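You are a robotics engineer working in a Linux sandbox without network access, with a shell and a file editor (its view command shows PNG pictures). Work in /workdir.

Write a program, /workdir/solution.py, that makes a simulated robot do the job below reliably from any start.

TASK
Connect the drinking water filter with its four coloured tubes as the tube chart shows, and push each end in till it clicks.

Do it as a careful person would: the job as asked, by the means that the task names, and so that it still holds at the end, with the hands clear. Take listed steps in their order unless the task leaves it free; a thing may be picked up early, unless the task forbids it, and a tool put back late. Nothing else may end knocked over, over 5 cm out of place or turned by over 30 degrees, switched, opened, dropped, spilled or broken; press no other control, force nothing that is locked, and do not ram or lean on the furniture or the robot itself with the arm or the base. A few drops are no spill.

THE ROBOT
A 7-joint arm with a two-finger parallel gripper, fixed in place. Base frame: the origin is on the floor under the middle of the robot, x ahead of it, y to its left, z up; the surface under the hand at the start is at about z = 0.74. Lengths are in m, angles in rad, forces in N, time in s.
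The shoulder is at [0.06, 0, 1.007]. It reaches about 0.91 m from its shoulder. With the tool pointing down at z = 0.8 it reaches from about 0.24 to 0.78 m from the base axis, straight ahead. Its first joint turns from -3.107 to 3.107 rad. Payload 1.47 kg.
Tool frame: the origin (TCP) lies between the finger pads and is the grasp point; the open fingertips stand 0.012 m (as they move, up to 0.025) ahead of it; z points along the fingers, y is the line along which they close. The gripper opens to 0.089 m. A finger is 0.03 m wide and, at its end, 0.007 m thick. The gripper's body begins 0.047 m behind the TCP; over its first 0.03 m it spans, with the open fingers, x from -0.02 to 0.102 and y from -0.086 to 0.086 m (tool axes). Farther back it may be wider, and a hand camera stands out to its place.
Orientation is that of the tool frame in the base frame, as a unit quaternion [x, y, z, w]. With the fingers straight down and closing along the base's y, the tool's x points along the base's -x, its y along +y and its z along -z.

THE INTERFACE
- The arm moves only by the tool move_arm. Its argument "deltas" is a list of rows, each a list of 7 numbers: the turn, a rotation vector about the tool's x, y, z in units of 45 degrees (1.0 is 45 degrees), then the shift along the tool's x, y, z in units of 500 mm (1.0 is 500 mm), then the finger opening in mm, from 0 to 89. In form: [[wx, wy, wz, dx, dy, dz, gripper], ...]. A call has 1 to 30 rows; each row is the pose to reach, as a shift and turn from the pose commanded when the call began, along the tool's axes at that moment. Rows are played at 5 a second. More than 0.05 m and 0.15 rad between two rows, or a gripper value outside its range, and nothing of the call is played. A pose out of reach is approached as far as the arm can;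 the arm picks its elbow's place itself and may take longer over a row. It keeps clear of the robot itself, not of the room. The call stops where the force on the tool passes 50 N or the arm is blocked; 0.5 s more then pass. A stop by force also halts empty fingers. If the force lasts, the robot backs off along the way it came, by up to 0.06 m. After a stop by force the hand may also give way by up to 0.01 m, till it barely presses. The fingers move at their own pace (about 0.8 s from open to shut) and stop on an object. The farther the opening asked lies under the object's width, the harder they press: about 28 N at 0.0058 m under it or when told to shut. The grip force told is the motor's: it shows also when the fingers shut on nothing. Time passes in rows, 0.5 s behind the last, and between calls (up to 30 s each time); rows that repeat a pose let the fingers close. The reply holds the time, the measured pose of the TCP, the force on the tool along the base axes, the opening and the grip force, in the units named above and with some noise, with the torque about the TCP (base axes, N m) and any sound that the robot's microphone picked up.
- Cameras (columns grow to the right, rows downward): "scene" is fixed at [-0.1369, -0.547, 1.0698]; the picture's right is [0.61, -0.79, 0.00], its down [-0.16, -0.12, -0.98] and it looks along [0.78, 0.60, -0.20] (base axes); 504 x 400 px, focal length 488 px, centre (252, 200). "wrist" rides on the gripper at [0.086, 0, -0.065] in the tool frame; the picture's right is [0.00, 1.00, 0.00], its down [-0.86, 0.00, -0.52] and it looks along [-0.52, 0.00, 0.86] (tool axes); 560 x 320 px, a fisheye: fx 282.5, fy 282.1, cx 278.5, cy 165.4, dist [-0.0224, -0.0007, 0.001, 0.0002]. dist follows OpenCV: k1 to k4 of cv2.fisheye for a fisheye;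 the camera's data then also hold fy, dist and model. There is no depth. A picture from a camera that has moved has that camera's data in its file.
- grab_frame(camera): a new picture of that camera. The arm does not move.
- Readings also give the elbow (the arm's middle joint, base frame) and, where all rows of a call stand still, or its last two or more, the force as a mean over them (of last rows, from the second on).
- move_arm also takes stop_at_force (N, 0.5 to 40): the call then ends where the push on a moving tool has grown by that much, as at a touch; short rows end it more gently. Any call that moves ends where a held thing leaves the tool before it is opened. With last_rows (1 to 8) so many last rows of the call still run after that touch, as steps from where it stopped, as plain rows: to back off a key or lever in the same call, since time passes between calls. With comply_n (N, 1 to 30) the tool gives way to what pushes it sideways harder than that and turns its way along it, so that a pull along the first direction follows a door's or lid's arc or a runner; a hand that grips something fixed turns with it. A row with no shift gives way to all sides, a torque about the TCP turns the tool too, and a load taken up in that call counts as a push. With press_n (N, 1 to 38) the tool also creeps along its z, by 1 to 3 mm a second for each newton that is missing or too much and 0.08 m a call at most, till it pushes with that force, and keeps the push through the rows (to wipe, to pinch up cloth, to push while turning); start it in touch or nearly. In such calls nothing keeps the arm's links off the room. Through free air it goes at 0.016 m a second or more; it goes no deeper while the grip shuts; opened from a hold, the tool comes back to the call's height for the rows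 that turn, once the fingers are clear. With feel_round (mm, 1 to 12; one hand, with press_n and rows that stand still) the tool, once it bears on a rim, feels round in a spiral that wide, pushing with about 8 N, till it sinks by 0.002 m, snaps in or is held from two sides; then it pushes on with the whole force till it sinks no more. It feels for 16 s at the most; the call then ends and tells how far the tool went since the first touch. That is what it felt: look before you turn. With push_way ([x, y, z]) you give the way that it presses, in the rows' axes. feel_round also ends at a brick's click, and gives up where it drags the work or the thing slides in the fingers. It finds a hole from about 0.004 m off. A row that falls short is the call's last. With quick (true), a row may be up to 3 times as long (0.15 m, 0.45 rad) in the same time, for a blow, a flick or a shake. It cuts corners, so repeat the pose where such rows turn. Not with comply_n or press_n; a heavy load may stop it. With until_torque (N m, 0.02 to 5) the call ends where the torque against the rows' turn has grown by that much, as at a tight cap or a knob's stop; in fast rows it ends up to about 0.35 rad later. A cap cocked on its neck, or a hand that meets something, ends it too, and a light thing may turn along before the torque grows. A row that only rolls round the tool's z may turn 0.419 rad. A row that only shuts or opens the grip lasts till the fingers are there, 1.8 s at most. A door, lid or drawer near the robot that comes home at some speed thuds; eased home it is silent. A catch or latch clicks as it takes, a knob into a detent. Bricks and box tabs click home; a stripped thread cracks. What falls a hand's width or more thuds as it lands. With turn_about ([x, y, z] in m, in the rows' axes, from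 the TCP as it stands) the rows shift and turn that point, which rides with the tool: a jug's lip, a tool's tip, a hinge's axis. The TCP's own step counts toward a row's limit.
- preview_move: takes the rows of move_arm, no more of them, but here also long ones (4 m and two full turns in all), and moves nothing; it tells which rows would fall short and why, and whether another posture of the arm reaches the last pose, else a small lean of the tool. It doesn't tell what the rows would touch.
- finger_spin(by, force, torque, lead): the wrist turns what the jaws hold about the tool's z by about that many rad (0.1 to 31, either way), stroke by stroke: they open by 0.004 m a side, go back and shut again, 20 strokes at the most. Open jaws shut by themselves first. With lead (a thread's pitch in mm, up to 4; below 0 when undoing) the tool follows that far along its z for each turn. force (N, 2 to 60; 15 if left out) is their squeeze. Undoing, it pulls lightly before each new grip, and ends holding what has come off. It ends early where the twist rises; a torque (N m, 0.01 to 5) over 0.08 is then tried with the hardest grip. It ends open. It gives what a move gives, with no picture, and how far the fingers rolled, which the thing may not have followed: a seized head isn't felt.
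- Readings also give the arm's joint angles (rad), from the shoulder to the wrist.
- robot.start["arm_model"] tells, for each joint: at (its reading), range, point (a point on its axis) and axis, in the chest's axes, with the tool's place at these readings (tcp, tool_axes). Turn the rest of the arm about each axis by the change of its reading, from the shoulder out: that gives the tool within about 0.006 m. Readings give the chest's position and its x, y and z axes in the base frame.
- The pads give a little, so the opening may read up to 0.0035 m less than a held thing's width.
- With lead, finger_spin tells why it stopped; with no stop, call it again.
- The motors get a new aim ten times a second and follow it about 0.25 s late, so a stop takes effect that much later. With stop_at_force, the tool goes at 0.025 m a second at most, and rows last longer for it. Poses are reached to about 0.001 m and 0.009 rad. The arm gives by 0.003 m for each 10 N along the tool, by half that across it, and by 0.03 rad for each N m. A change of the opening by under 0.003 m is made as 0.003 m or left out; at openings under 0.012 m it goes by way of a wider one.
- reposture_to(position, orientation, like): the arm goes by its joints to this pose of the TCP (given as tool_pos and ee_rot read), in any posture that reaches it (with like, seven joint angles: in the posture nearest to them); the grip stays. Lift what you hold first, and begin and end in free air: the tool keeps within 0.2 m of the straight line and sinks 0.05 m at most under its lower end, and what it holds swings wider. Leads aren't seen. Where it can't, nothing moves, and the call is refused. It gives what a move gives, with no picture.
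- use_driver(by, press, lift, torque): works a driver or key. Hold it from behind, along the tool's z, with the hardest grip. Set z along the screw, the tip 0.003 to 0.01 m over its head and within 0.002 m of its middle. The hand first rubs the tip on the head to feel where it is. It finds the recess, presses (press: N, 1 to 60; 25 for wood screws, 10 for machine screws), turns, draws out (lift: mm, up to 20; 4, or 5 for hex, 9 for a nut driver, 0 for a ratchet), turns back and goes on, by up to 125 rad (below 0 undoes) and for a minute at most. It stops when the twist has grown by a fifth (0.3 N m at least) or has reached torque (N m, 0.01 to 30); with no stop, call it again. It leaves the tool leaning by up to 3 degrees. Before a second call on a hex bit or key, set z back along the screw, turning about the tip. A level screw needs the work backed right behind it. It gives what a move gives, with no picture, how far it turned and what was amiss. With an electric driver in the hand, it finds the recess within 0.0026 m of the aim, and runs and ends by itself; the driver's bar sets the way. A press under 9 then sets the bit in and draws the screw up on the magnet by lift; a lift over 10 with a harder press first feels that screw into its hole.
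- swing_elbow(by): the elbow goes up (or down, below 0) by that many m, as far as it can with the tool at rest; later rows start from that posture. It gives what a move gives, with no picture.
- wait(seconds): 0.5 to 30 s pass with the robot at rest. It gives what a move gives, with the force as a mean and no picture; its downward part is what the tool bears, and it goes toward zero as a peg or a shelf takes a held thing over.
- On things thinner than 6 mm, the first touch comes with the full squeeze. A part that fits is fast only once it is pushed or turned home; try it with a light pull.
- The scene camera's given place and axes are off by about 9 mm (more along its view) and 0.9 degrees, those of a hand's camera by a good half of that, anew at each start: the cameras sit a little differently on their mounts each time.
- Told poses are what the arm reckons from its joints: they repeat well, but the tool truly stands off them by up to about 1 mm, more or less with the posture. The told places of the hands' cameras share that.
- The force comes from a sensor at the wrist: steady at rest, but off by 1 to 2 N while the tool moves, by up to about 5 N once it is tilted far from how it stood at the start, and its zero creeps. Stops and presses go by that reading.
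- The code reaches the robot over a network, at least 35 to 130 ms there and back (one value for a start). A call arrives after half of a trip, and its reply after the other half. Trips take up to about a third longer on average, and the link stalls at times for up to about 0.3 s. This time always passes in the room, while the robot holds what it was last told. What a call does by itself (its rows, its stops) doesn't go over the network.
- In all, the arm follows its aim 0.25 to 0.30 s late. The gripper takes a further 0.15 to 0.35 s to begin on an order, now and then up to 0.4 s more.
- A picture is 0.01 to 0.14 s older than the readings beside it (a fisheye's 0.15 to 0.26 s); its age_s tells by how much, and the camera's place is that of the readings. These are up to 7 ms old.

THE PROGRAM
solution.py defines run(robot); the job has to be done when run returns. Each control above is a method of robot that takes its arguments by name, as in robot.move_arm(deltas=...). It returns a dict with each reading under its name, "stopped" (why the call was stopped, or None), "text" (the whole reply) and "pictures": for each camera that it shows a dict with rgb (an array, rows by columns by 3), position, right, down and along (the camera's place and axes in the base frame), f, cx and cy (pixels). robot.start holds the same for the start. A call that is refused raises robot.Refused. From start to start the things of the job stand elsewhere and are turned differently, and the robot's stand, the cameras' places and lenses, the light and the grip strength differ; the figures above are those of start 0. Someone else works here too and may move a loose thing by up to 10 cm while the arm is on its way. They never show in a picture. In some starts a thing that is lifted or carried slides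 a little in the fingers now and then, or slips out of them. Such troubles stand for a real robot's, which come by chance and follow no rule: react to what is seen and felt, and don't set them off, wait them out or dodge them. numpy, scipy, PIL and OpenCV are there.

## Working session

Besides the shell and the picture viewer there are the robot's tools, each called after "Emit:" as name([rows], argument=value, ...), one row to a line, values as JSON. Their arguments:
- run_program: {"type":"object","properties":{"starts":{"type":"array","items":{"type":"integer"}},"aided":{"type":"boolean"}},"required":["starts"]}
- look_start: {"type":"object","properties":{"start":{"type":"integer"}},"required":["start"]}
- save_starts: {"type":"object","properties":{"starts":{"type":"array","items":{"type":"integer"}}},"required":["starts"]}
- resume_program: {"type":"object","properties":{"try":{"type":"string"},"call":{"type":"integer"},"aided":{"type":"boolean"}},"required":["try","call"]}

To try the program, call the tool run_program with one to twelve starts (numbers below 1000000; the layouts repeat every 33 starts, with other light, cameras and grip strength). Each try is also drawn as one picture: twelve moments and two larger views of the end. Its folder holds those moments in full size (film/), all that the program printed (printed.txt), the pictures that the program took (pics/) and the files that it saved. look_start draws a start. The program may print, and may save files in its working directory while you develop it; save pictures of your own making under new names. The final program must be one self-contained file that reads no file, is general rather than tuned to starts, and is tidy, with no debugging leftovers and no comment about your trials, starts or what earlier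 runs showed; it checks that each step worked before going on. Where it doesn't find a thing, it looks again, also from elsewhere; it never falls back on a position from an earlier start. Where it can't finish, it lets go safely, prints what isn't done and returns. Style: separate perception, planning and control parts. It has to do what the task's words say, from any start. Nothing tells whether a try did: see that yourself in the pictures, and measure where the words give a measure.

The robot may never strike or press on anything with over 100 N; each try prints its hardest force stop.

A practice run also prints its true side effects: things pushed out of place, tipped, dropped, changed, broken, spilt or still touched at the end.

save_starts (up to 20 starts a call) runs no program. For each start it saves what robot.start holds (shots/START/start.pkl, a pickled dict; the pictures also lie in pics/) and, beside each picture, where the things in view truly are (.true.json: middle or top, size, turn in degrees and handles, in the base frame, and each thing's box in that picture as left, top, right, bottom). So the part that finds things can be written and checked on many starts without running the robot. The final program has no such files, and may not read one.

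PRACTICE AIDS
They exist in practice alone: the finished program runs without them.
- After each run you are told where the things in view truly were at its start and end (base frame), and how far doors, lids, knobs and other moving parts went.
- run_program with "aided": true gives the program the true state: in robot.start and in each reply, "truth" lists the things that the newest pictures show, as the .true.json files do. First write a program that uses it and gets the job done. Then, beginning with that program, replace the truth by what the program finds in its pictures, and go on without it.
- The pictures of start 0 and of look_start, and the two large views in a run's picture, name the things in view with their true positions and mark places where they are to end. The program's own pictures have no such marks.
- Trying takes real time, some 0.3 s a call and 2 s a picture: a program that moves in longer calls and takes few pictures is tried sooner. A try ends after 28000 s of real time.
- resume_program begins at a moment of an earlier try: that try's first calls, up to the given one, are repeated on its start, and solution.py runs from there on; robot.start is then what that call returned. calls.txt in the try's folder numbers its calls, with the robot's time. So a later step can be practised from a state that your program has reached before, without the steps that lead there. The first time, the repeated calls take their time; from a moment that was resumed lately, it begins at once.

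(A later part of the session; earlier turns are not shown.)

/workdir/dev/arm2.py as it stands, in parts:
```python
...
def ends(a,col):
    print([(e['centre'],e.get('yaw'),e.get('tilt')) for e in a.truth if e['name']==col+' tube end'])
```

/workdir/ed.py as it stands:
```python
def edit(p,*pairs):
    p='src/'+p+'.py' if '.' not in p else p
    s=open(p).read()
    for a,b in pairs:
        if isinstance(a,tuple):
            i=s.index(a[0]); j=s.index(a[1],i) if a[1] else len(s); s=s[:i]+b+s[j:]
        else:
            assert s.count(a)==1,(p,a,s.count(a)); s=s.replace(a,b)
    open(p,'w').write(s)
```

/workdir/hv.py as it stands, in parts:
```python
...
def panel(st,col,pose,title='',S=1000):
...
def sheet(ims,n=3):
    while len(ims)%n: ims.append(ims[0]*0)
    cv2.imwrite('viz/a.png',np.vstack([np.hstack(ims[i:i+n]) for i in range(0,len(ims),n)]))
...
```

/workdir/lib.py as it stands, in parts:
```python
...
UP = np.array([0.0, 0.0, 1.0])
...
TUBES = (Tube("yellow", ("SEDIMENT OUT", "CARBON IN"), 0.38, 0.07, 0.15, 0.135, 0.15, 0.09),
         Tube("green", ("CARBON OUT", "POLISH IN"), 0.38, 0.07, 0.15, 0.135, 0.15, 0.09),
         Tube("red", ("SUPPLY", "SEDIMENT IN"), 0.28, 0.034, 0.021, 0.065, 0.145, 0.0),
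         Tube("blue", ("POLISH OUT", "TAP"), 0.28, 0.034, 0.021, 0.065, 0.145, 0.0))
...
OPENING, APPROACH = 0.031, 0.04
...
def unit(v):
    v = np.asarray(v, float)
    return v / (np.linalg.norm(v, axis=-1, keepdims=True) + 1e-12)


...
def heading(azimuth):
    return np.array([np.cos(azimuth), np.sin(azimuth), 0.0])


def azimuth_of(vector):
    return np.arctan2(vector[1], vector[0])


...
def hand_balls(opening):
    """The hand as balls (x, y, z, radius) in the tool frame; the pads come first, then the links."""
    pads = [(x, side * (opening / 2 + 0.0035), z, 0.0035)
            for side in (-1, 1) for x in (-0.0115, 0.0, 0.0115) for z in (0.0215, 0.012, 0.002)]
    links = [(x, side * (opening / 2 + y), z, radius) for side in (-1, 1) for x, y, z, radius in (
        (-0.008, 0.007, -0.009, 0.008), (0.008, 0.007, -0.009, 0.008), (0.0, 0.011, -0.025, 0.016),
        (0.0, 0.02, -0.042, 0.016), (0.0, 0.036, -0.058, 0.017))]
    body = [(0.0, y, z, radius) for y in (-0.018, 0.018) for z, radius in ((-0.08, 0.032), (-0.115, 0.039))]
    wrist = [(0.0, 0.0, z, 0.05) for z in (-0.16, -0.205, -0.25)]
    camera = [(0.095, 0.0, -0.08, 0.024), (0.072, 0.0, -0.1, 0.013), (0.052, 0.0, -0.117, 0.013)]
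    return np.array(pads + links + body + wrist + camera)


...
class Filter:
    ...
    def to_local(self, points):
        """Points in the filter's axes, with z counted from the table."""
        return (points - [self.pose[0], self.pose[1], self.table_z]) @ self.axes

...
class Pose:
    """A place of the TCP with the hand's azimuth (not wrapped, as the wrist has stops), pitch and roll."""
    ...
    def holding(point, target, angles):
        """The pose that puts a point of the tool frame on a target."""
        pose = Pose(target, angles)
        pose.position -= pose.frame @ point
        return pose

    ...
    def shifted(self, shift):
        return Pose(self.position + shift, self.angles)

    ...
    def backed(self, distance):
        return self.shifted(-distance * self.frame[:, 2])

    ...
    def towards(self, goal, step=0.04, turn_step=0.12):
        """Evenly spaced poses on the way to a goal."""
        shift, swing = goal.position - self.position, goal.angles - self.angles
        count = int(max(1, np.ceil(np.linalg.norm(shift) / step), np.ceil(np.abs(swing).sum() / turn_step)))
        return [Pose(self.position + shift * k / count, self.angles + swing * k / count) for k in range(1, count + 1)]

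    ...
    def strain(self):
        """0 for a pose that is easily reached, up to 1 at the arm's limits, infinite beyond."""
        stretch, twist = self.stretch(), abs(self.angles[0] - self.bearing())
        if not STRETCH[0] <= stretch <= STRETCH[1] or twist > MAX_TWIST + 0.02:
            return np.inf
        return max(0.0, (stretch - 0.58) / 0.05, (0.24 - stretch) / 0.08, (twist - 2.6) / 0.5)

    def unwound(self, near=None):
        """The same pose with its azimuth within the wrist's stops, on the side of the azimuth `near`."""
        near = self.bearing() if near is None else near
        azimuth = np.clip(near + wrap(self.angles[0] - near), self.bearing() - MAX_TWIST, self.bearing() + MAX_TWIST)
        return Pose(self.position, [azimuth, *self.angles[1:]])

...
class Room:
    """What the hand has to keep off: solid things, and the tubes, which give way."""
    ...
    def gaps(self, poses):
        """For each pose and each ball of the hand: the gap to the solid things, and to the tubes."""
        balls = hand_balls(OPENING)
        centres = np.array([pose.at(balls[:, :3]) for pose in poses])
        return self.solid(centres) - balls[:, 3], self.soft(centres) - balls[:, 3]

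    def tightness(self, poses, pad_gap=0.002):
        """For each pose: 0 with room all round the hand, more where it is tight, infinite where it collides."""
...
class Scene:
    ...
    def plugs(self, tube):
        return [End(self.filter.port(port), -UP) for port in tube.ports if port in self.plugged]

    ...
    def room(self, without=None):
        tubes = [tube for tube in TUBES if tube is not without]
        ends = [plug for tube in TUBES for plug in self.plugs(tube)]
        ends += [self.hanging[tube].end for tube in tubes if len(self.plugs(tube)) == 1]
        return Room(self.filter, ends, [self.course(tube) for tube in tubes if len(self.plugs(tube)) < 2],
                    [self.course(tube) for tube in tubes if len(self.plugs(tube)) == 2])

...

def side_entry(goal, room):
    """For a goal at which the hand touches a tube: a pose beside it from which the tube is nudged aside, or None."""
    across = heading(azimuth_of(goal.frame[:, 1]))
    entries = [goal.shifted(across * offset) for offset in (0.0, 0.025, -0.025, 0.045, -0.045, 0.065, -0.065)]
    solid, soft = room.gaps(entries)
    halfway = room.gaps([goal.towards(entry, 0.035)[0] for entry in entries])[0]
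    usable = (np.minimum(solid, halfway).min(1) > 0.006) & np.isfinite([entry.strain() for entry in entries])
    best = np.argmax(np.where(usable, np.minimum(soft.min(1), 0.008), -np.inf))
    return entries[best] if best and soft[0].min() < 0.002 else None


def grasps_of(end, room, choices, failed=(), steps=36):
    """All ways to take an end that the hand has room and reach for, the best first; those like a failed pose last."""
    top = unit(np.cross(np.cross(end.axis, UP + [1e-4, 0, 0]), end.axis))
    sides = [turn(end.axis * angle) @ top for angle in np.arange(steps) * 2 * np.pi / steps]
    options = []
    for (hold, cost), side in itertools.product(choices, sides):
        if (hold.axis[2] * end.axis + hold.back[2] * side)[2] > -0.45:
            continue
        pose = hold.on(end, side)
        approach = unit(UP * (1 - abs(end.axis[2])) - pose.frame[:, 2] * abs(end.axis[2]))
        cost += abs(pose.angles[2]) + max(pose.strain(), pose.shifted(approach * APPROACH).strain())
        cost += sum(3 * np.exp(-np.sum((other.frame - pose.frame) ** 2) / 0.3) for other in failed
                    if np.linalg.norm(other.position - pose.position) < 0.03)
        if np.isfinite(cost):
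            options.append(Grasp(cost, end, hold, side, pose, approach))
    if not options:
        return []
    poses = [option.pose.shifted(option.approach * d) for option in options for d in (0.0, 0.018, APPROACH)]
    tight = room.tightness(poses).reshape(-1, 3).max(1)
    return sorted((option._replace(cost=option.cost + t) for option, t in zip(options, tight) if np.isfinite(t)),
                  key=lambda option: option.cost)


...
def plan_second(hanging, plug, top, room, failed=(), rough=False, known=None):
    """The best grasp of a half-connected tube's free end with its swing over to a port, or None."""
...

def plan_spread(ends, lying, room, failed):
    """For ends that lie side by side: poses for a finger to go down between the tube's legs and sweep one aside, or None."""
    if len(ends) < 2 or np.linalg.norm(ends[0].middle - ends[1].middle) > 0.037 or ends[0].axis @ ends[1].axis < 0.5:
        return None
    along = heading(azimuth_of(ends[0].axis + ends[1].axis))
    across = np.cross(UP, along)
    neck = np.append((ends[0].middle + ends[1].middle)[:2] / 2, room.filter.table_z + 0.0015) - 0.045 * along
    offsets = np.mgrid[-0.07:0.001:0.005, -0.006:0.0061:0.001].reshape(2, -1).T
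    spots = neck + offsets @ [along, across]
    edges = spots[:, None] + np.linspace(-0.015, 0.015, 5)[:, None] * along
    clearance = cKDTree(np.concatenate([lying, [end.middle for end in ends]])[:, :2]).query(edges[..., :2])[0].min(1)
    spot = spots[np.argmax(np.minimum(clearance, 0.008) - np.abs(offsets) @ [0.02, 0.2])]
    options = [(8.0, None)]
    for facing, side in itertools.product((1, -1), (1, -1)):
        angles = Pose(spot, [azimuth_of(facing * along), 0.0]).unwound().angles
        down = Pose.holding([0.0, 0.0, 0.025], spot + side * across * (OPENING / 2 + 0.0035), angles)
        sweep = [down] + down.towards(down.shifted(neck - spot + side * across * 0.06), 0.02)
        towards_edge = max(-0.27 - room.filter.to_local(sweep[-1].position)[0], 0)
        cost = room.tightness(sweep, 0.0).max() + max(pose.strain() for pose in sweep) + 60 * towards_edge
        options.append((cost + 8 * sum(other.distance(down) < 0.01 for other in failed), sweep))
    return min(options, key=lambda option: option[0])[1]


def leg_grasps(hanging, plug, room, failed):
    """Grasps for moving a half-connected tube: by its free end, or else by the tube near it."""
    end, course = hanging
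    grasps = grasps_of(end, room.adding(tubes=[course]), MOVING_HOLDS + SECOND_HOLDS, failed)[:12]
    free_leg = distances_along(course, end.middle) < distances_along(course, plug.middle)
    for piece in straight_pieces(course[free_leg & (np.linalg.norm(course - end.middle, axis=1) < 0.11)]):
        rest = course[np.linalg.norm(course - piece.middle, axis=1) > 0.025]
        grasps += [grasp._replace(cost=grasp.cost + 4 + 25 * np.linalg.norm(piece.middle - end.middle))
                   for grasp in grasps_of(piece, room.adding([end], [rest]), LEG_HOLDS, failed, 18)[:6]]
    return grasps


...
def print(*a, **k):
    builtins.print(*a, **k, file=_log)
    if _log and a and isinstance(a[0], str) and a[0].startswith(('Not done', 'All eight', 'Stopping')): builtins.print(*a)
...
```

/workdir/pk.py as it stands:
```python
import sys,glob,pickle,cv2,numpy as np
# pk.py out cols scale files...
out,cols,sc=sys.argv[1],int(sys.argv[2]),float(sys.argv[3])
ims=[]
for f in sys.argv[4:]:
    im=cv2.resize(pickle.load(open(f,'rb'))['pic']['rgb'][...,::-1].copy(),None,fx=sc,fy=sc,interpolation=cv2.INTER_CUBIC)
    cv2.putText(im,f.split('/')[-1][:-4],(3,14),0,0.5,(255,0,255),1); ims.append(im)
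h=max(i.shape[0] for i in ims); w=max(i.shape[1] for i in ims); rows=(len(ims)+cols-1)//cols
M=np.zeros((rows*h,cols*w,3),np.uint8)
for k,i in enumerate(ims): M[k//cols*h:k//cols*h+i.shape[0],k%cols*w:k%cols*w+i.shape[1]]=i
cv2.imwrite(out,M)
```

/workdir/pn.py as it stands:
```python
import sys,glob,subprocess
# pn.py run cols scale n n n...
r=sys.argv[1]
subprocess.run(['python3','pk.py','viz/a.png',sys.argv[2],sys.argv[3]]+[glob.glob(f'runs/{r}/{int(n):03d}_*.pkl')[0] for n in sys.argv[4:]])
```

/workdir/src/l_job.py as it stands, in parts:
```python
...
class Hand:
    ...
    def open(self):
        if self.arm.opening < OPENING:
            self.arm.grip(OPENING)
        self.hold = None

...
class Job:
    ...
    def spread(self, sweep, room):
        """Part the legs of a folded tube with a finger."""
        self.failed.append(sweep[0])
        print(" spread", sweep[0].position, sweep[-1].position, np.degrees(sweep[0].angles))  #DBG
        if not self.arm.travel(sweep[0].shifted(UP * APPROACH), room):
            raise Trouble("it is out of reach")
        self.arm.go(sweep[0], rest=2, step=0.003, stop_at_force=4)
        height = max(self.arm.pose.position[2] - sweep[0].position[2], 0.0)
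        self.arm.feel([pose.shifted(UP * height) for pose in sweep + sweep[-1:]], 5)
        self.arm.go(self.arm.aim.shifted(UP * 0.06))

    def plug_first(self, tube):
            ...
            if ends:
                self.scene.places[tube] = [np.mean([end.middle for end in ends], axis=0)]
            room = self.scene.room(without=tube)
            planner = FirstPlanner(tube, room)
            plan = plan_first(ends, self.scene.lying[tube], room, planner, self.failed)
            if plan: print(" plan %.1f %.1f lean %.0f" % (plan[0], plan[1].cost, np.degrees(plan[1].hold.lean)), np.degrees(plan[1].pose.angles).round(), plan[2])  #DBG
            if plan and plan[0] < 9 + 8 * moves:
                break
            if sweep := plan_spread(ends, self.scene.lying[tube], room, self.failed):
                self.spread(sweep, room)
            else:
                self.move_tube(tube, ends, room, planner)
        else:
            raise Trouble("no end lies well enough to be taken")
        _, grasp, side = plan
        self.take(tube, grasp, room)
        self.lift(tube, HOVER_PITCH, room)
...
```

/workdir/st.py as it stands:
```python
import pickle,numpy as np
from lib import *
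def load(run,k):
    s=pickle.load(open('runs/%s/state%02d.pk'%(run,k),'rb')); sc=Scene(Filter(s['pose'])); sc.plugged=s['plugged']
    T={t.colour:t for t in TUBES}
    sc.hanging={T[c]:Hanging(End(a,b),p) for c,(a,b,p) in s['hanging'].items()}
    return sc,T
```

View /workdir/viz/a.png

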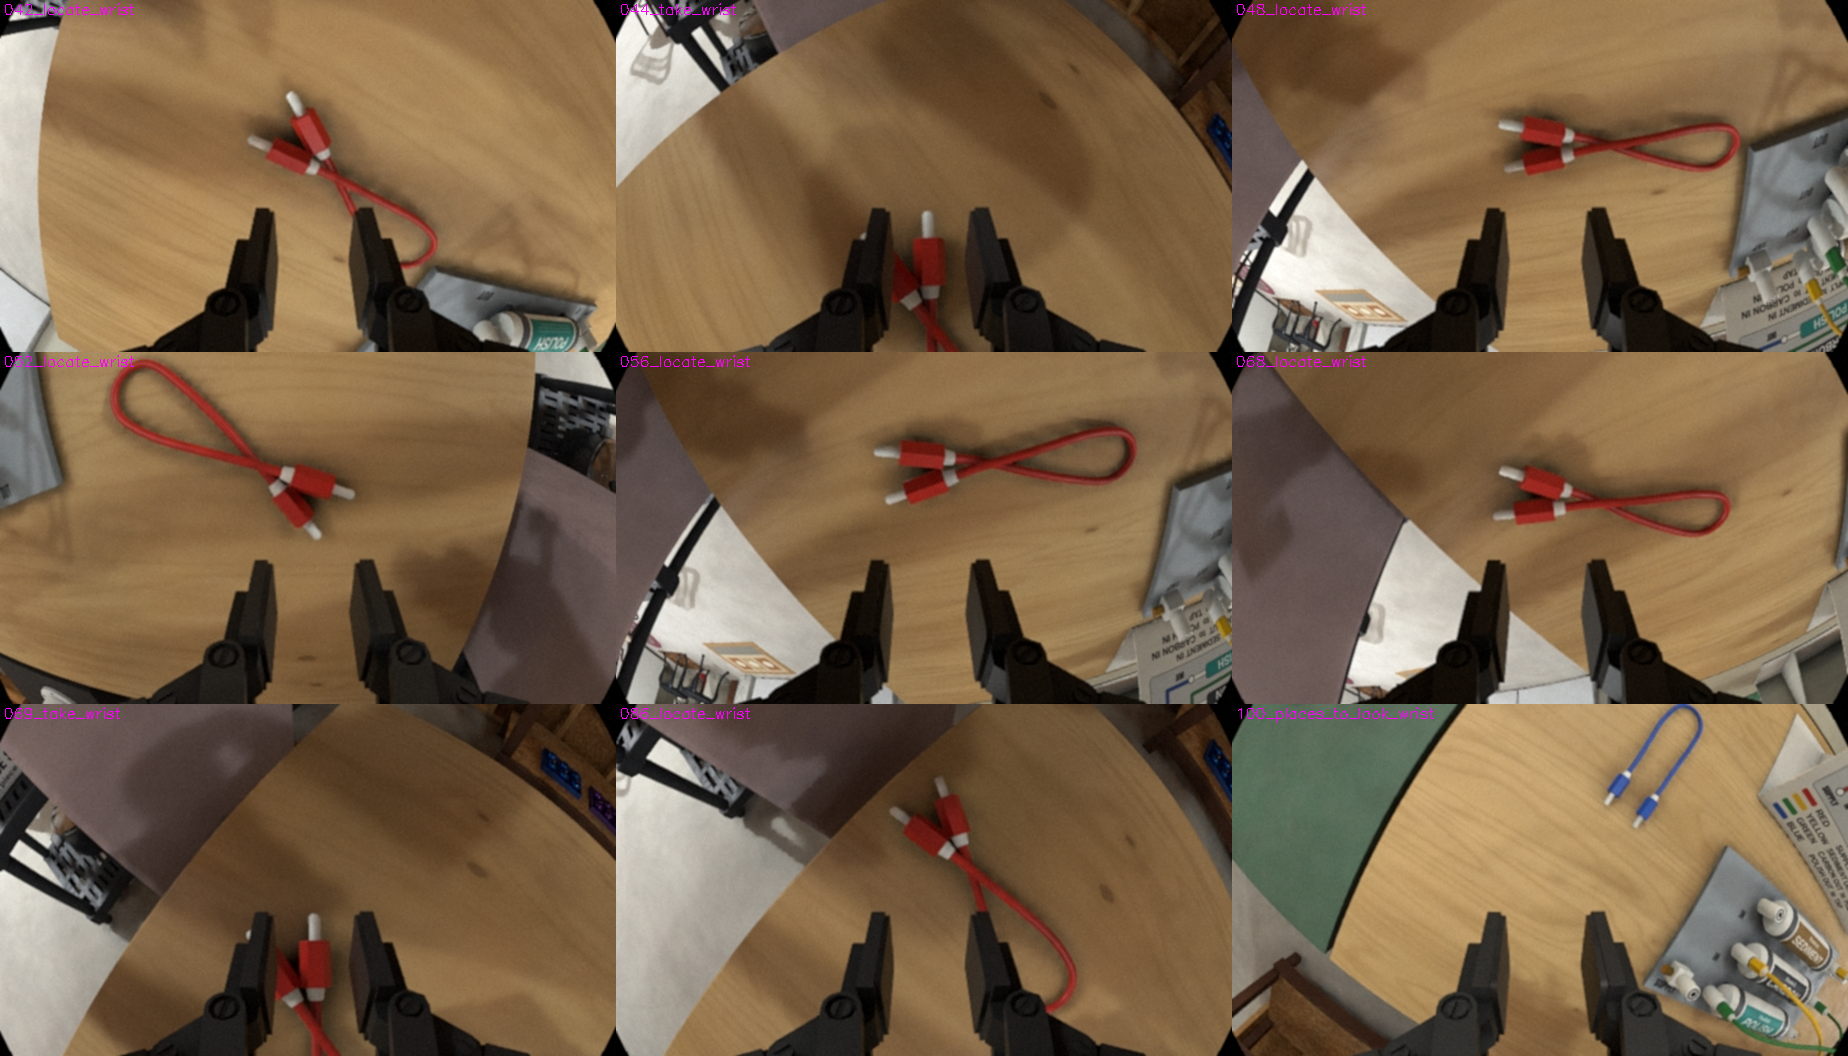

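```bash
cd /workdir && python - <<'E'
from ed import edit
edit('i_plan',(('def plan_spread(','def leg_grasps('),'''def parting_spot(ends, lying, along):
    """Where a finger fits between two ends that lie side by side, and how far along them it then slides as it sweeps.

    That is between the stems if the tube's legs are crossed, or else between the legs.
    """
    middle, gap = (ends[0].middle + ends[1].middle) / 2, ends[0].middle - ends[1].middle
    if unit(gap) @ (ends[0].axis - ends[1].axis) > 0.2:
        return middle + 0.028 * along, -0.03
    offsets = np.mgrid[-0.07:0.001:0.005, -0.006:0.0061:0.001].reshape(2, -1).T
    spots = middle - 0.045 * along + offsets @ [along, np.cross(UP, along)]
    edges = spots[:, None] + np.linspace(-0.015, 0.015, 5)[:, None] * along
    clearance = cKDTree(np.concatenate([lying, [middle]])[:, :2]).query(edges[..., :2])[0].min(1)
    best = np.argmax(np.minimum(clearance, 0.008) - np.abs(offsets) @ [0.02, 0.2])
    return spots[best], -offsets[best, 0]


def plan_spread(ends, lying, room):
    """For ends that lie side by side: poses for a finger to sweep one of them aside, or None."""
    if len(ends) < 2 or np.linalg.norm(ends[0].middle - ends[1].middle) > 0.037 or ends[0].axis @ ends[1].axis < 0.5:
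        return None
    along = heading(azimuth_of(ends[0].axis + ends[1].axis))
    spot, slide = parting_spot(ends, lying, along)
    spot[2] = room.filter.table_z + 0.0015
    options = [(8.0, None)]
    for facing, aside in itertools.product((along, -along), (np.cross(UP, along), np.cross(along, UP))):
        angles = Pose(spot, [azimuth_of(facing), 0.0]).unwound().angles
        down = Pose.holding([0.0, 0.0, 0.025], spot + aside * (OPENING / 2 + 0.0035), angles)
        sweep = [down] + down.towards(down.shifted(slide * along + 0.06 * aside), 0.02)
        towards_edge = max(-0.27 - room.filter.to_local(sweep[-1].position)[0], 0)
        options.append((room.tightness(sweep, 0.0).max() + max(pose.strain() for pose in sweep) + 60 * towards_edge, sweep))
    return min(options, key=lambda option: option[0])[1]


'''))
edit('l_job',('''        self.failed.append(sweep[0])
''',''),('''if sweep := plan_spread(ends, self.scene.lying[tube], room, self.failed):''','''if moves % 2 == 0 and (sweep := plan_spread(ends, self.scene.lying[tube], room)):'''))
E
python pn.py 036_start121 3 1.1 10 13 15 16 17 18 23 26 27 && python lg.py 036_start121 280 380 | cut -c1-190
```

```text
 t=280.9 [0.6255 0.2577 0.8713] [105 -39 1] err [-1. -0.4 -1.6] F [-0.4, 0.1, 0.1] w 0.0308 q [0.9 0.9 -0.5 1.2 -0.3 1.4 -1.2] el 1.16
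 pic 19 locate
 t=285.9 [0.5587 0.1899 0.8723] [165 -38 0] err [-0.4 -0.8 -0.6] F [-0.7, 0.2, 0.1] w 0.0308 q [0.6 0.2 -0.2 2.3 -1.2 0.4 -1.4] el 1.29
 pic 20 locate
 END found4 yellow m0.78 [0.6538 0.175 0.7519] az+90 169 tilt 49.3 err [-0. -1. 0.4] true yaw -82.0 tilt 49
 retraced 792
 cost ((8.5), (4.7))
 STATE 3 call None
 second SEDIMENT OUT 8.5 4.7 lean 52 [67. -4. 15.] round -145 to -158 wide 0.0
 t=295.0 [0.6346 0.1596 0.9958] [67 -5 15] err [0.5 0.1 0.4] F [-0.1, -0.7, 0.0] w 0.0308 q [0.4 0.8 -0.3 0.8 0.3 1.8 -1.] el 1.18
 t=304.0 [0.6666 0.1678 0.8208] [67 -5 15] err [-1. -1.1 -1.6] F [0.3, 0.6, 0.7] w 0.0308 q [0.4 1. -0.3 1. 0.3 1.5 -1.] el 1.12
 pic 21 take
 END take yellow m0.65 [0.6515 0.1791 0.7531] az+90 172 tilt 51.8 err [-2.1 -6.1 -0.6] true yaw 150.0 tilt 92
The yellow tube: the end is not where it was.
 t=308.7 [0.6606 0.1579 0.9075] [67 -5 15] err [-0.1 0.4 -1.6] F [-0.1, 0.1, 0.4] w 0.0308 q [0.4 0.9 -0.3 0.9 0.3 1.7 -1.] el 1.15
 t=314.3 [0.6277 0.1414 1.0125] [67 -5 15] err [0.4 -1.6 -29.5] F [-0.1, -1.7, -3.2] w 0.0304 q [0.3 0.7 -0.3 0.9 0.3 1.8 -1.] el 1.19 stopped in row 4: TOUCH
 t=316.3 [0.627 0.1416 1.0143] [67 -5 15] err [-0.3 -1.4 -27.7] F [-0.2, -2.0, -3.5] w 0.0304 q [0.3 0.7 -0.3 0.8 0.3 1.9 -1.] el 1.19 stopped in row 2: TOUCH
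 RESISTS
 t=317.9 [0.6605 0.1591 0.9107] [67 -4 15] err [-0.2 1.6 1.6] F [-0.1, 0.2, -0.8] w 0.0308 q [0.3 0.9 -0.2 0.9 0.3 1.7 -1.] el 1.15
 t=323.9 [0.6153 0.1462 1.0192] [67 -4 15] err [29. 8.2 -70.8] F [0.3, -1.4, -3.4] w 0.0304 q [0.4 0.7 -0.2 1. 0.2 1.8 -1.] el 1.21 stopped in row 5: TOUCH
 t=325.5 [0.6135 0.1438 1.0238] [67 -5 15] err [27.2 5.8 -66.2] F [0.3, -2.5, -4.8] w 0.03 q [0.3 0.6 -0.2 1. 0.2 1.8 -1.] el 1.21 stopped in row 2: TOUCH
 HELD 0.0
 t=327.5 [0.6612 0.1605 0.9119] [67 -4 15] err [0.5 3. 2.8] F [0.1, -0.1, 0.0] w 0.0308 q [0.3 0.9 -0.2 0.9 0.2 1.7 -1.] el 1.15
 t=339.4 [0.5949 0.0883 1.0912] [67 -4 15] err [0.3 1.4 1.2] F [0.4, 0.1, -0.1] w 0.0308 q [0.2 0.6 -0.2 0.8 0.2 2. -1.1] el 1.22
 t=341.5 [0.5949 0.0882 1.0915] [67 -4 15] err [0.3 1.3 1.5] F [0.1, 0.0, 0.0] w 0.08 q [0.2 0.6 -0.2 0.8 0.2 2. -1.1] el 1.22
 t=344.0 [0.5949 0.0882 1.0915] [67 -4 15] err [0.3 1.3 1.5] F [0.3, -0.1, 0.2] w 0.0304 q [0.2 0.6 -0.2 0.8 0.2 2. -1.1] el 1.22
 t=348.3 [0.591 0.0387 1.0692] [140 8 0] err [-0. 1.3 1.] F [0.2, -0.4, 0.1] w 0.0304 q [0.1 0.3 -0.1 1.4 0.1 1.6 -2.5] el 1.27
 pic 22 overviews
search 0.52 [0.609 -0.055 0.816 -0.052]
 follow [(([0.609, -0.054, 0.816, -0.045]), 3), (([0.609, -0.054, 0.816, -0.045]), 3)]
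 STATE 4 call None
 t=351.6 [0.543 0.1899 1.0891] [135 -14 -1] err [-0. 1.8 2.9] F [-0.3, -0.4, -0.4] w 0.0304 q [0.4 0.1 0. 1.7 -0.2 1.3 -1.8] el 1.30
 pic 23 trace
 t=358.1 [0.6575 0.095 1.1105] [-23 3 0] err [0. 0.9 1.6] F [-0.5, -0.1, 0.1] w 0.0304 q [0.4 0.5 -0.4 1. 0.2 1.6 0.5] el 1.24
 pic 24 trace
 t=362.0 [0.6226 -0.0024 1.0868] [-90 -14 0] err [-0. 1.7 0.6] F [-0.2, 0.0, 0.0] w 0.0304 q [0.3 0.4 -0.5 1.3 0.4 1.6 1.4] el 1.26
 pic 25 trace
 traced 3 621
 t=372.0 [0.552 0.2398 0.9402] [105 -20 0] err [-0.5 2.4 2.] F [-0.5, -0.1, -0.3] w 0.0304 q [0.6 0.4 0. 1.7 -0.4 1.3 -1.1] el 1.26
 t=373.7 [0.5519 0.24 0.9409] [105 -38 -1] err [-0.6 2.6 2.7] F [-0.6, 0.3, 0.1] w 0.0304 q [0.7 0.5 0. 1.5 -0.6 1.5 -1.] el 1.24
 pic 26 locate
 t=377.9 [0.5315 0.0809 0.9087] [165 -26 -1] err [-0.8 2.8 0.1] F [-0.4, 0.2, 0.3] w 0.0304 q [0.2 -0.1 -0. 2.5 -0.5 0.4 -2.2] el 1.30
 pic 27 locate
 END found2 yellow m0.77 [0.5965 0.0595 0.7866] az+90 -105 tilt 17.8 err [-1.9 1.1 1.8] true yaw -96.0 tilt 13
 retraced 485
 cost None
 STATE 5 call None
 rearrange way 74 later 2.3
 shift 35.0 None
 swivel [-105. -120.]
```

View /workdir/viz/a.png

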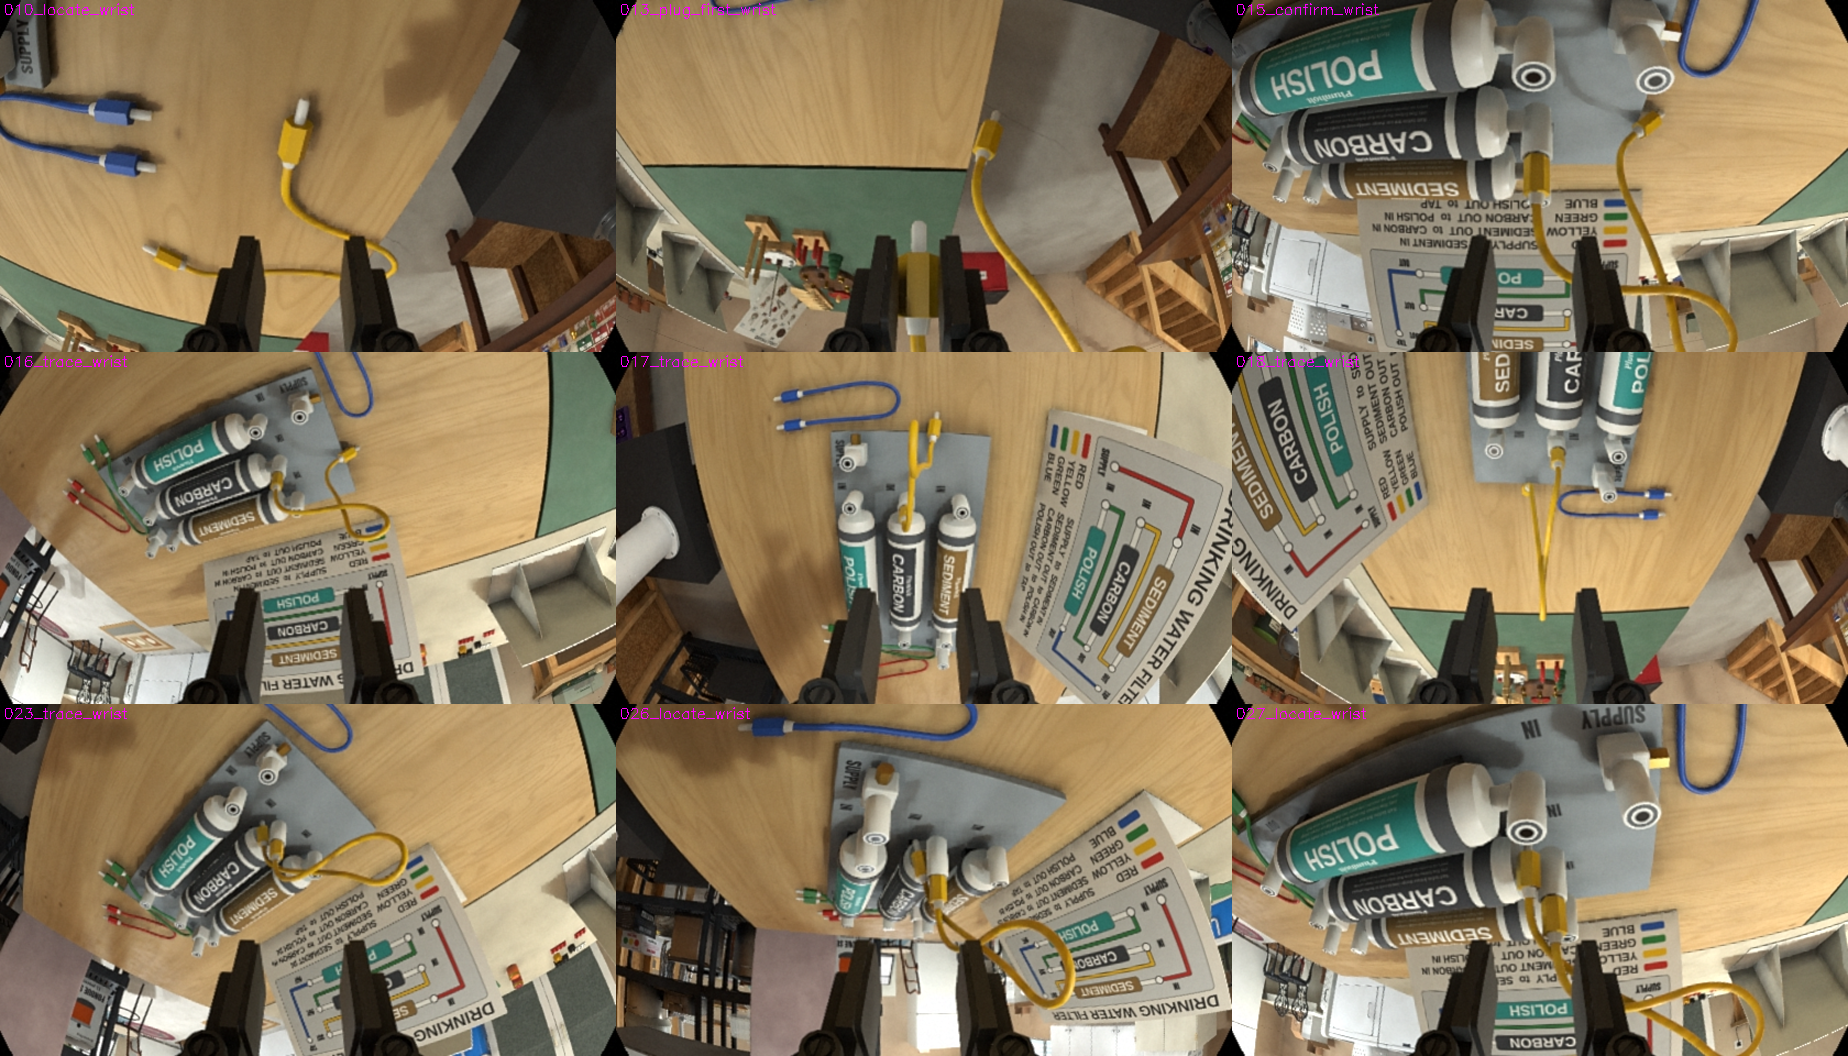

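```bash
cd /workdir && sh mklib.sh && cat hv.py && cat > en.py <<'E'
from st import *
import sys,hv,re,glob
# all second grasps: clearance at the grasp, on the way down, and the outcome
for d in sorted(glob.glob('runs/0*')):
    if int(d[5:8])<23 or not glob.glob(d+'/002_survey*'): continue
    L=open(d+'/log.txt').read().split('\n'); k=0
    for i,l in enumerate(L):
        if m:=re.match(r' STATE (\d+)',l): k=int(m[1])
        if m:=re.match(r' second ([A-Z ]+) ([\d.]+) ([\d.]+) lean (\d+) \[(.*?)\]',l):
            t=[t for t in TUBES if m[1] in t.ports][0]
            if not t.splay: continue
            sc,T=load(d[5:],k)
            if t not in sc.hanging: continue
            j=next((j for j in range(i,len(L)) if re.match(r'\s+pic \d+ take',L[j]) or L[j].startswith('The ')),None)
            if j is None: continue
            mm=re.search(r't=[\d.]+ \[(.*?)\] \[(.*?)\]',L[j-1])
            if not mm: continue
            above=Pose(np.array(mm[1].split(),float),np.radians(np.array(mm[2].split(),float)))
            room=Room(sc.filter,tubes=[sc.hanging[t].course])
            g=room.gaps([above.backed(x) for x in np.arange(0,0.22,0.015)])[1].min(1)
            nxt=next((x for x in L[j:] if x.startswith('The ') or 'PLUGGED' in x),'')
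            if g.min()<0.005 or 'PLUG' not in nxt: print(d[5:],k,t.colour,m[3],'at %.0f way %.0f'%(g[0]*1e3,g.min()*1e3),'entry' if L[i+1].startswith(' entry') else '     ',nxt[-45:] if 'PLUG' not in nxt else 'ok')
E
python en.py
```

```text
import pickle,sys,re,glob,numpy as np
from lib import *
def seconds(run):
    """(state file, colour, grasp pose, text, outcome) of each second grasp"""
    L=open(run+'/log.txt').read().split('\n'); st=0; out=[]
    for i,l in enumerate(L):
        if l.startswith(' STATE'): st=int(l.split()[1])
        if l.startswith(' second'):
            port=re.match(r' second ([A-Z ]+) ',l)[1]; col=[t.colour for t in TUBES if port in t.ports][0]; pose=None; res=''; stops=0
            for m in L[i+1:]:
                g=re.match(r'\s+t=[\d.]+ \[(.*?)\] \[(.*?)\].* w ([\d.]+)',m)
                if g and pose is None and float(g[3])<0.022: pose=Pose(np.array(g[1].split(),float),np.radians(np.array(g[2].split(),float)))
                if g and pose is not None and 'stopped' in m: stops+=1
                if ' tube: ' in m: res=m.split(': ')[1]; break
                if m.startswith(' aim'): res='ok'; break
            out.append((run+'/state%02d.pk'%st,col,pose,l,res,stops))
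    return out
def panel(st,col,pose,title='',S=1000):
    s=pickle.load(open(st,'rb')); sh,ax,c=s['hanging'][col]; F=Filter(s['pose']); B=hand_balls(OPENING)
    L=lambda p:(np.asarray(p)-pose.position)@pose.frame
    plug=[F.port(p) for t in TUBES if t.colour==col for p in t.ports if p in s['plugged']][0]; ims=[]
    for (i,j,k) in ((1,0,2),(0,2,1)):
        im=np.full((280,280,3),255,np.uint8); P=lambda q:(int(140+S*q[i]),int(140-S*q[j]) if j==0 else int(190+S*q[j]))
        for b in B[:FINGERS+(0 if j==0 else 20)]: cv2.circle(im,P(b),int(S*b[3]),(205,205,205),-1)
        q=L(c); C=cv2.applyColorMap(np.clip((q[:,k]+.08)/.16*255,0,255).astype(np.uint8)[:,None],cv2.COLORMAP_JET)[:,0]
        for p,cc in zip(q,C): cv2.circle(im,P(p),1,cc.tolist(),-1)
        e=L([sh+ax*.016,sh-ax*.025]); cv2.line(im,P(e[0]),P(e[1]),(0,0,0),4); e=L([plug,plug+UP*.03]); cv2.line(im,P(e[0]),P(e[1]),(255,0,255),5)
        ims.append(im)
    im=np.hstack(ims); cv2.putText(im,title,(3,12),0,0.42,(0,0,160),1); cv2.rectangle(im,(0,0),(559,279),(0,0,0),1); return im
def sheet(ims,n=3):
    while len(ims)%n: ims.append(ims[0]*0)
    cv2.imwrite('viz/a.png',np.vstack([np.hstack(ims[i:i+n]) for i in range(0,len(ims),n)]))
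if __name__=='__main__':
    ims=[]
    for run in sorted(sum([glob.glob('runs/%s_*'%r) for r in sys.argv[1:]],[])):
        for st,col,pose,l,res,stops in seconds(run):
            if col in('green','yellow'):
                w=l.split(); gc=float(re.search(r'[\d.]+ ([\d.]+) lean',l)[1])
                if gc>3.5 or res!='ok' or stops>0:
                    print(run[5:],col[0],re.sub(' +',' ',l[8:]),'|',res[:22],stops)
                    if pose and gc>3.5: ims.append(panel(st,col,pose,run[5:]+' '+col[0]+' '+res[:14]+' '+str(stops)+' '+re.sub(' +',' ',l[l.index('lean'):])))
    sheet(ims[:15])
023_start15 6 green 1.6 at 9 way 9       The green tube: the end is not where it was.
023_start16 3 yellow 0.1 at inf way inf       The yellow tube: the end is not where it was.
023_start20 6 green 5.0 at 13 way 13       The green tube: it is caught on the way.
023_start22 4 yellow 4.0 at 9 way 5       ok
023_start28 4 yellow 8.3 at -12 way -12       The yellow tube: the end is not where it was.
023_start28 9 yellow 8.7 at -5 way -5       The yellow tube: the end is not where it was.
024_start16 6 green 9.6 at -9 way -18       The green tube: the end is not where it was.
024_start16 8 green 10.1 at -14 way -14 entry ok
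024_start20 6 green 5.4 at 6 way 6       The green tube: it is caught on the way.
024_start20 8 green 10.0 at -15 way -15 entry green tube: something is in the fingers' way.
024_start20 11 green 7.6 at -8 way -8       The green tube: the end is not where it was.
024_start20 24 green 4.1 at -8 way -8 entry The green tube: the end is not where it was.
024_start27 6 green 8.7 at -15 way -15 entry The green tube: the end is not where it was.
024_start27 8 green 10.5 at -10 way -10 entry ok
024_start28 3 yellow 12.7 at -16 way -16 entry ok
024_start7 3 yellow 2.5 at 4 way 4       ok
027_start49 3 yellow 2.4 at 0 way 0       ok
027_start49 32 green 8.5 at -8 way -8 entry e green tube: the fingers have not caught it.
027_start55 3 yellow 6.3 at -6 way -6 entry ok
027_start59 6 green 3.1 at 4 way 4       ok
027_start61 3 yellow 11.1 at -9 way -9 entry The yellow tube: the end is not where it was.
027_start61 5 yellow 12.2 at -11 way -11 entry ellow tube: something is in the fingers' way.
027_start61 7 yellow 10.2 at -11 way -11 entry ok
035_start82 7 green 12.2 at -8 way -8       The green tube: it is caught on the way.
035_start82 9 green 8.1 at -3 way -3 entry ok
035_start88 3 yellow 4.8 at 1 way -10       The yellow tube: the port is not felt.
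035_start93 6 green 5.3 at -1 way -1 entry ok
035_start94 3 yellow 13.7 at -14 way -14 entry ok
036_start115 3 yellow 1.6 at 6 way 2       ok
036_start115 7 green 11.4 at -2 way -2       he green tube: it slipped out of the fingers.
036_start121 3 yellow 4.7 at 1 way -11       The yellow tube: the end is not where it was.
036_start127 3 yellow 13.3 at -10 way -10 entry The yellow tube: the end is not where it was.
036_start127 5 yellow 14.7 at -21 way -21 entry The yellow tube: the hand does not get to it.
036_start127 7 yellow 11.3 at -13 way -13 entry ok
```

```bash
cd /workdir && cat > en2.py <<'E'
from st import *
import sys,hv
ims=[]
for a in sys.argv[1:]:
    run,k,c=a.split(','); k=int(k)
    sc,T=load(run,k); t=[t for t in TUBES if t.colour[0]==c][0]; h=sc.hanging[t]; room=sc.room(without=t); (plug,)=sc.plugs(t)
    first,port=sorted(t.ports,key=lambda p:p not in sc.plugged)
    sw=plan_second(h,plug,sc.filter.port(port),room)
    if not sw: print(a,None); continue
    g=sw.grasp; above=g.pose.shifted(g.approach*APPROACH); e=side_entry(above,sc.room())
    print(a,round(sw.cost,1),round(g.cost,1),np.degrees(g.pose.angles).round(),e and ((e.position-above.position)@above.frame).round(3))
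    ims.append(hv.panel('runs/%s/state%02d.pk'%(run,k),t.colour,g.pose,a,S=750))
hv.sheet(ims)
E
python en2.py 036_start121,3,y 027_start55,3,y 023_start22,4,y 036_start115,7,g 035_start82,7,g 035_start82,9,g 036_start127,3,y 036_start127,7,y 035_start94,3,y 035_start93,6,g 024_start20,8,g 024_start27,6,g
```

```text
036_start121,3,y 8.5 4.7 [67. -4. 15.] None
027_start55,3,y 10.0 6.3 [ 83. -19. -24.] [-0.006 -0.041 -0.016]
023_start22,4,y 7.7 4.0 [ 92. -13. -23.] None
036_start115,7,g 13.4 11.4 [-152.   -6.    8.] None
035_start82,7,g 14.0 12.2 [-150.    7.    9.] None
035_start82,9,g 19.2 8.1 [-40.  50.  15.] [-0.003 -0.025  0.003]
036_start127,3,y 17.1 13.3 [ 77.   9. -19.] [ 0.003 -0.062 -0.021]
036_start127,7,y 12.7 8.9 [73. 23. 10.] [ 0.003  0.044 -0.007]
035_start94,3,y 17.5 13.7 [ 75.  16. -10.] [ 0.003 -0.064 -0.01 ]
035_start93,6,g 6.9 5.3 [-134.  -21.   18.] [ 0.003 -0.024  0.007]
024_start20,8,g 15.3 10.5 [153.   7. -25.] [ 0.004 -0.059 -0.027]
024_start27,6,g 11.6 8.7 [175. -33.   8.] [-0.004  0.065 -0.006]
```

View /workdir/viz/a.png

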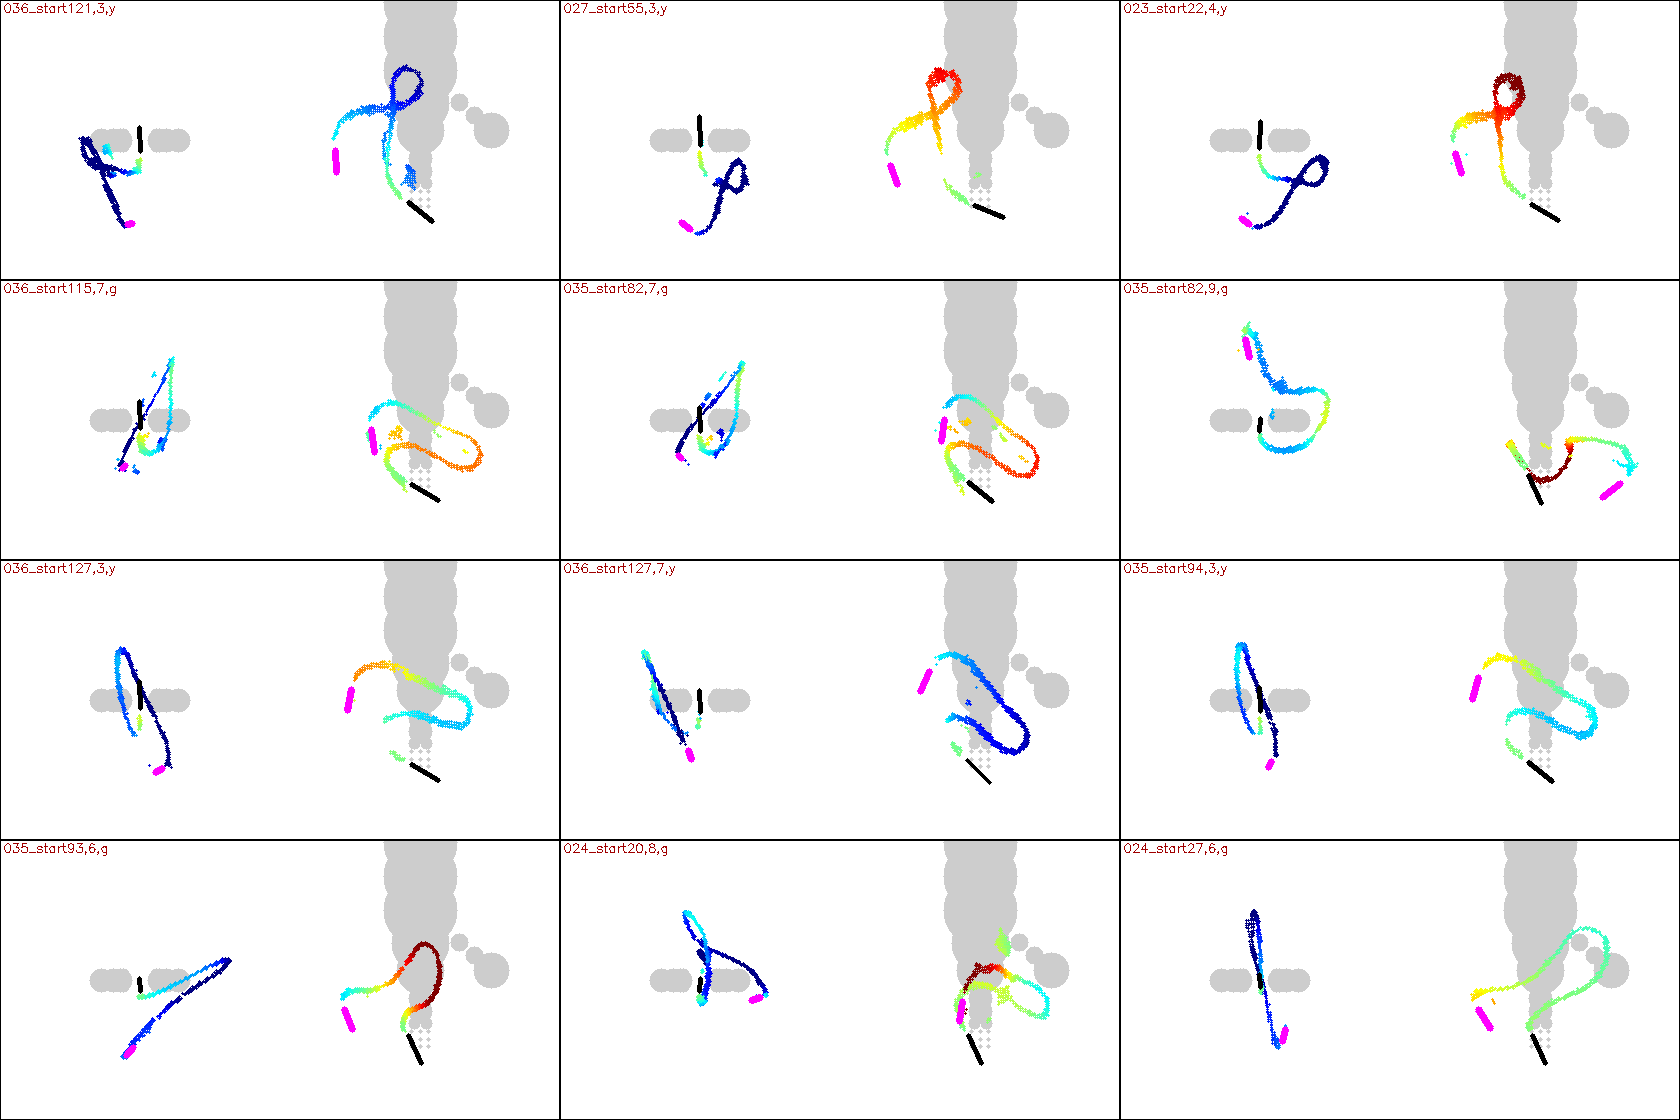

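```bash
cd /workdir && python - <<'E'
from ed import edit
edit('i_plan',(('def side_entry(','def grasps_of('),'''def side_entry(goal, room):
    """Where the hand would touch a tube as it comes down to a goal: a pose from which it nudges the tube aside instead, or None."""
    def clearance(pose):
        return min(room.gaps([pose.backed(distance) for distance in np.arange(0.0, 0.2, 0.012)])[1].min(), 0.01)

    def usable(entry):
        return np.isfinite(entry.strain()) and room.gaps([entry] + entry.towards(goal, 0.012)[:-1])[0].min() > 0.005

    if clearance(goal) > 0.003:
        return None
    across = heading(azimuth_of(goal.frame[:, 1]))
    entries = [goal.shifted(side * offset * across + rise * UP) for rise in (0.0, 0.03) for offset in (0.025, 0.045, 0.065) for side in (1, -1)]
    best = max([goal] + list(filter(usable, entries)), key=clearance)
    return None if best is goal else best


'''))
edit('a_head',('''    body = [(0.0, y, z, radius) for y in (-0.018, 0.018) for z, radius in ((-0.08, 0.032), (-0.115, 0.039))]
''','''    throat = [(0.0, 0.0, -0.036, 0.016)]
    body = [(0.0, y, z, radius) for y in (-0.018, 0.018) for z, radius in ((-0.08, 0.032), (-0.115, 0.039))]
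'''),('pads + links + body','pads + links + throat + body'))
E
sh mklib.sh; python en2.py 036_start121,3,y 027_start55,3,y 023_start22,4,y 036_start115,7,g 035_start82,7,g 035_start82,9,g 036_start127,3,y 036_start127,7,y 035_start94,3,y 035_start93,6,g 024_start20,8,g 024_start27,6,g 024_start16,6,g 024_start20,11,g 036_start115,3,y; python lg.py 036_start115 368 412 | cut -c1-170
```

```text
036_start121,3,y 8.5 4.7 [67. -4. 15.] None
027_start55,3,y 10.6 6.9 [ 83. -19. -24.] [-0.006 -0.041 -0.016]
023_start22,4,y 7.7 4.0 [ 92. -13. -23.] None
036_start115,7,g 13.4 11.4 [-152.   -6.    8.] [-0.002 -0.069 -0.02 ]
035_start82,7,g 14.0 12.2 [-150.    7.    9.] [ 0.002 -0.069 -0.02 ]
035_start82,9,g 19.2 8.1 [-40.  50.  15.] [-0.003 -0.025  0.003]
036_start127,3,y 17.1 13.3 [ 77.   9. -19.] [ 0.008 -0.052 -0.049]
036_start127,7,y 12.7 8.9 [73. 23. 10.] [ 0.003  0.044 -0.007]
035_start94,3,y 17.5 13.7 [ 75.  16. -10.] [ 0.012 -0.059 -0.038]
035_start93,6,g 6.9 5.3 [-134.  -21.   18.] [-0.008 -0.032 -0.02 ]
024_start20,8,g 15.3 10.5 [153.   7. -25.] [ 0.007 -0.047 -0.054]
024_start27,6,g 11.6 8.7 [175. -33.   8.] [-0.02   0.061 -0.031]
024_start16,6,g 11.0 9.6 [-156.   14.   17.] [ 0.003 -0.071 -0.01 ]
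024_start20,11,g 13.5 7.6 [135. -38. -43.] None
036_start115,3,y 2.7 1.6 [42. -8. -5.] [-0.004  0.028 -0.027]
 t=369.6 [0.3998 -0.0095 0.8689] [-135 -39 0] err [0.4 0.3 -0.1] F [-0.6, -0.5, 1.1] w 0.0308 q [0.4 -0.6 -0.7 2.9 0.6 0.4 1.5] el 1.27 
 pic 37 locate
 END found4 green m0.78 [0.4575 0.0512 0.7513] az+90 -57 tilt 54.8 err [0.2 -0.4 0.4] true yaw 164.0 tilt 54
 retraced 686
 cost ((13.4), (11.4))
 STATE 7 call None
 second CARBON OUT 13.4 11.4 lean 60 [-152. -6. 8.] round 90 to -105 wide 0.19
 t=375.2 [0.4587 0.0602 0.9256] [-152 -5 8] err [0.6 -0.2 -0.4] F [0.3, -0.1, 0.1] w 0.0308 q [-0.2 -0.3 0.4 2.5 -0. 0.8 2.8] el 1.30 
 t=380.3 [0.4583 0.0603 0.8233] [-152 -5 8] err [0.2 -0.1 -0.5] F [0.3, -0.1, 0.1] w 0.0308 q [-0.2 -0. 0.4 2.6 -0.2 0.5 3.] el 1.30 
 pic 38 take
 END take green m0.67 [0.4606 0.0499 0.7559] az+90 -51 tilt 59.0 err [-4.8 -1.2 4.7] true yaw 170.0 tilt 52
 t=387.4 [0.465 0.0605 0.7883] [-148 -2 11] err [-0.1 0.1 0.5] F [0.2, 0.1, 2.3] w 0.0308 q [-1.6 -0.4 1.9 2.5 0.6 0.5 2.4] el 1.26 
 t=389.4 [0.4649 0.0605 0.7877] [-147 -2 11] err [-0.2 0.1 -0.1] F [0.0, 0.0, 1.7] w 0.0173 q [-1.6 -0.4 1.9 2.5 0.6 0.5 2.4] el 1.26 
 t=390.4 [0.4647 0.0602 0.7925] [-147 -2 11] err [-0.4 -0.2 -0.3] F [-0.4, -0.2, 0.7] w 0.0173 q [-1.5 -0.4 1.8 2.5 0.6 0.5 2.4] el 1.27 
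 t=409.1 [0.5068 -0.1512 0.9093] [-110 -60 0] err [-25.5 19.6 -2.1] F [-1.5, 2.7, 0.0] w 0.0173 q [-0.2 0.4 -0.6 1.9 1.1 1.7 0.6] el 1.25  stopped in row 29: TOUCH
 t=410.6 [0.5162 -0.1581 0.9098] [-109 -60 0] err [-76.2 21.4 -10.5] F [-1.7, 0.2, 0.7] w 0.0053 q [-0.2 0.5 -0.6 1.9 1.1 1.7 0.6] el 1.24 heard: thud  stopped in row 3: 
The green tube: it slipped out of the fingers.
```

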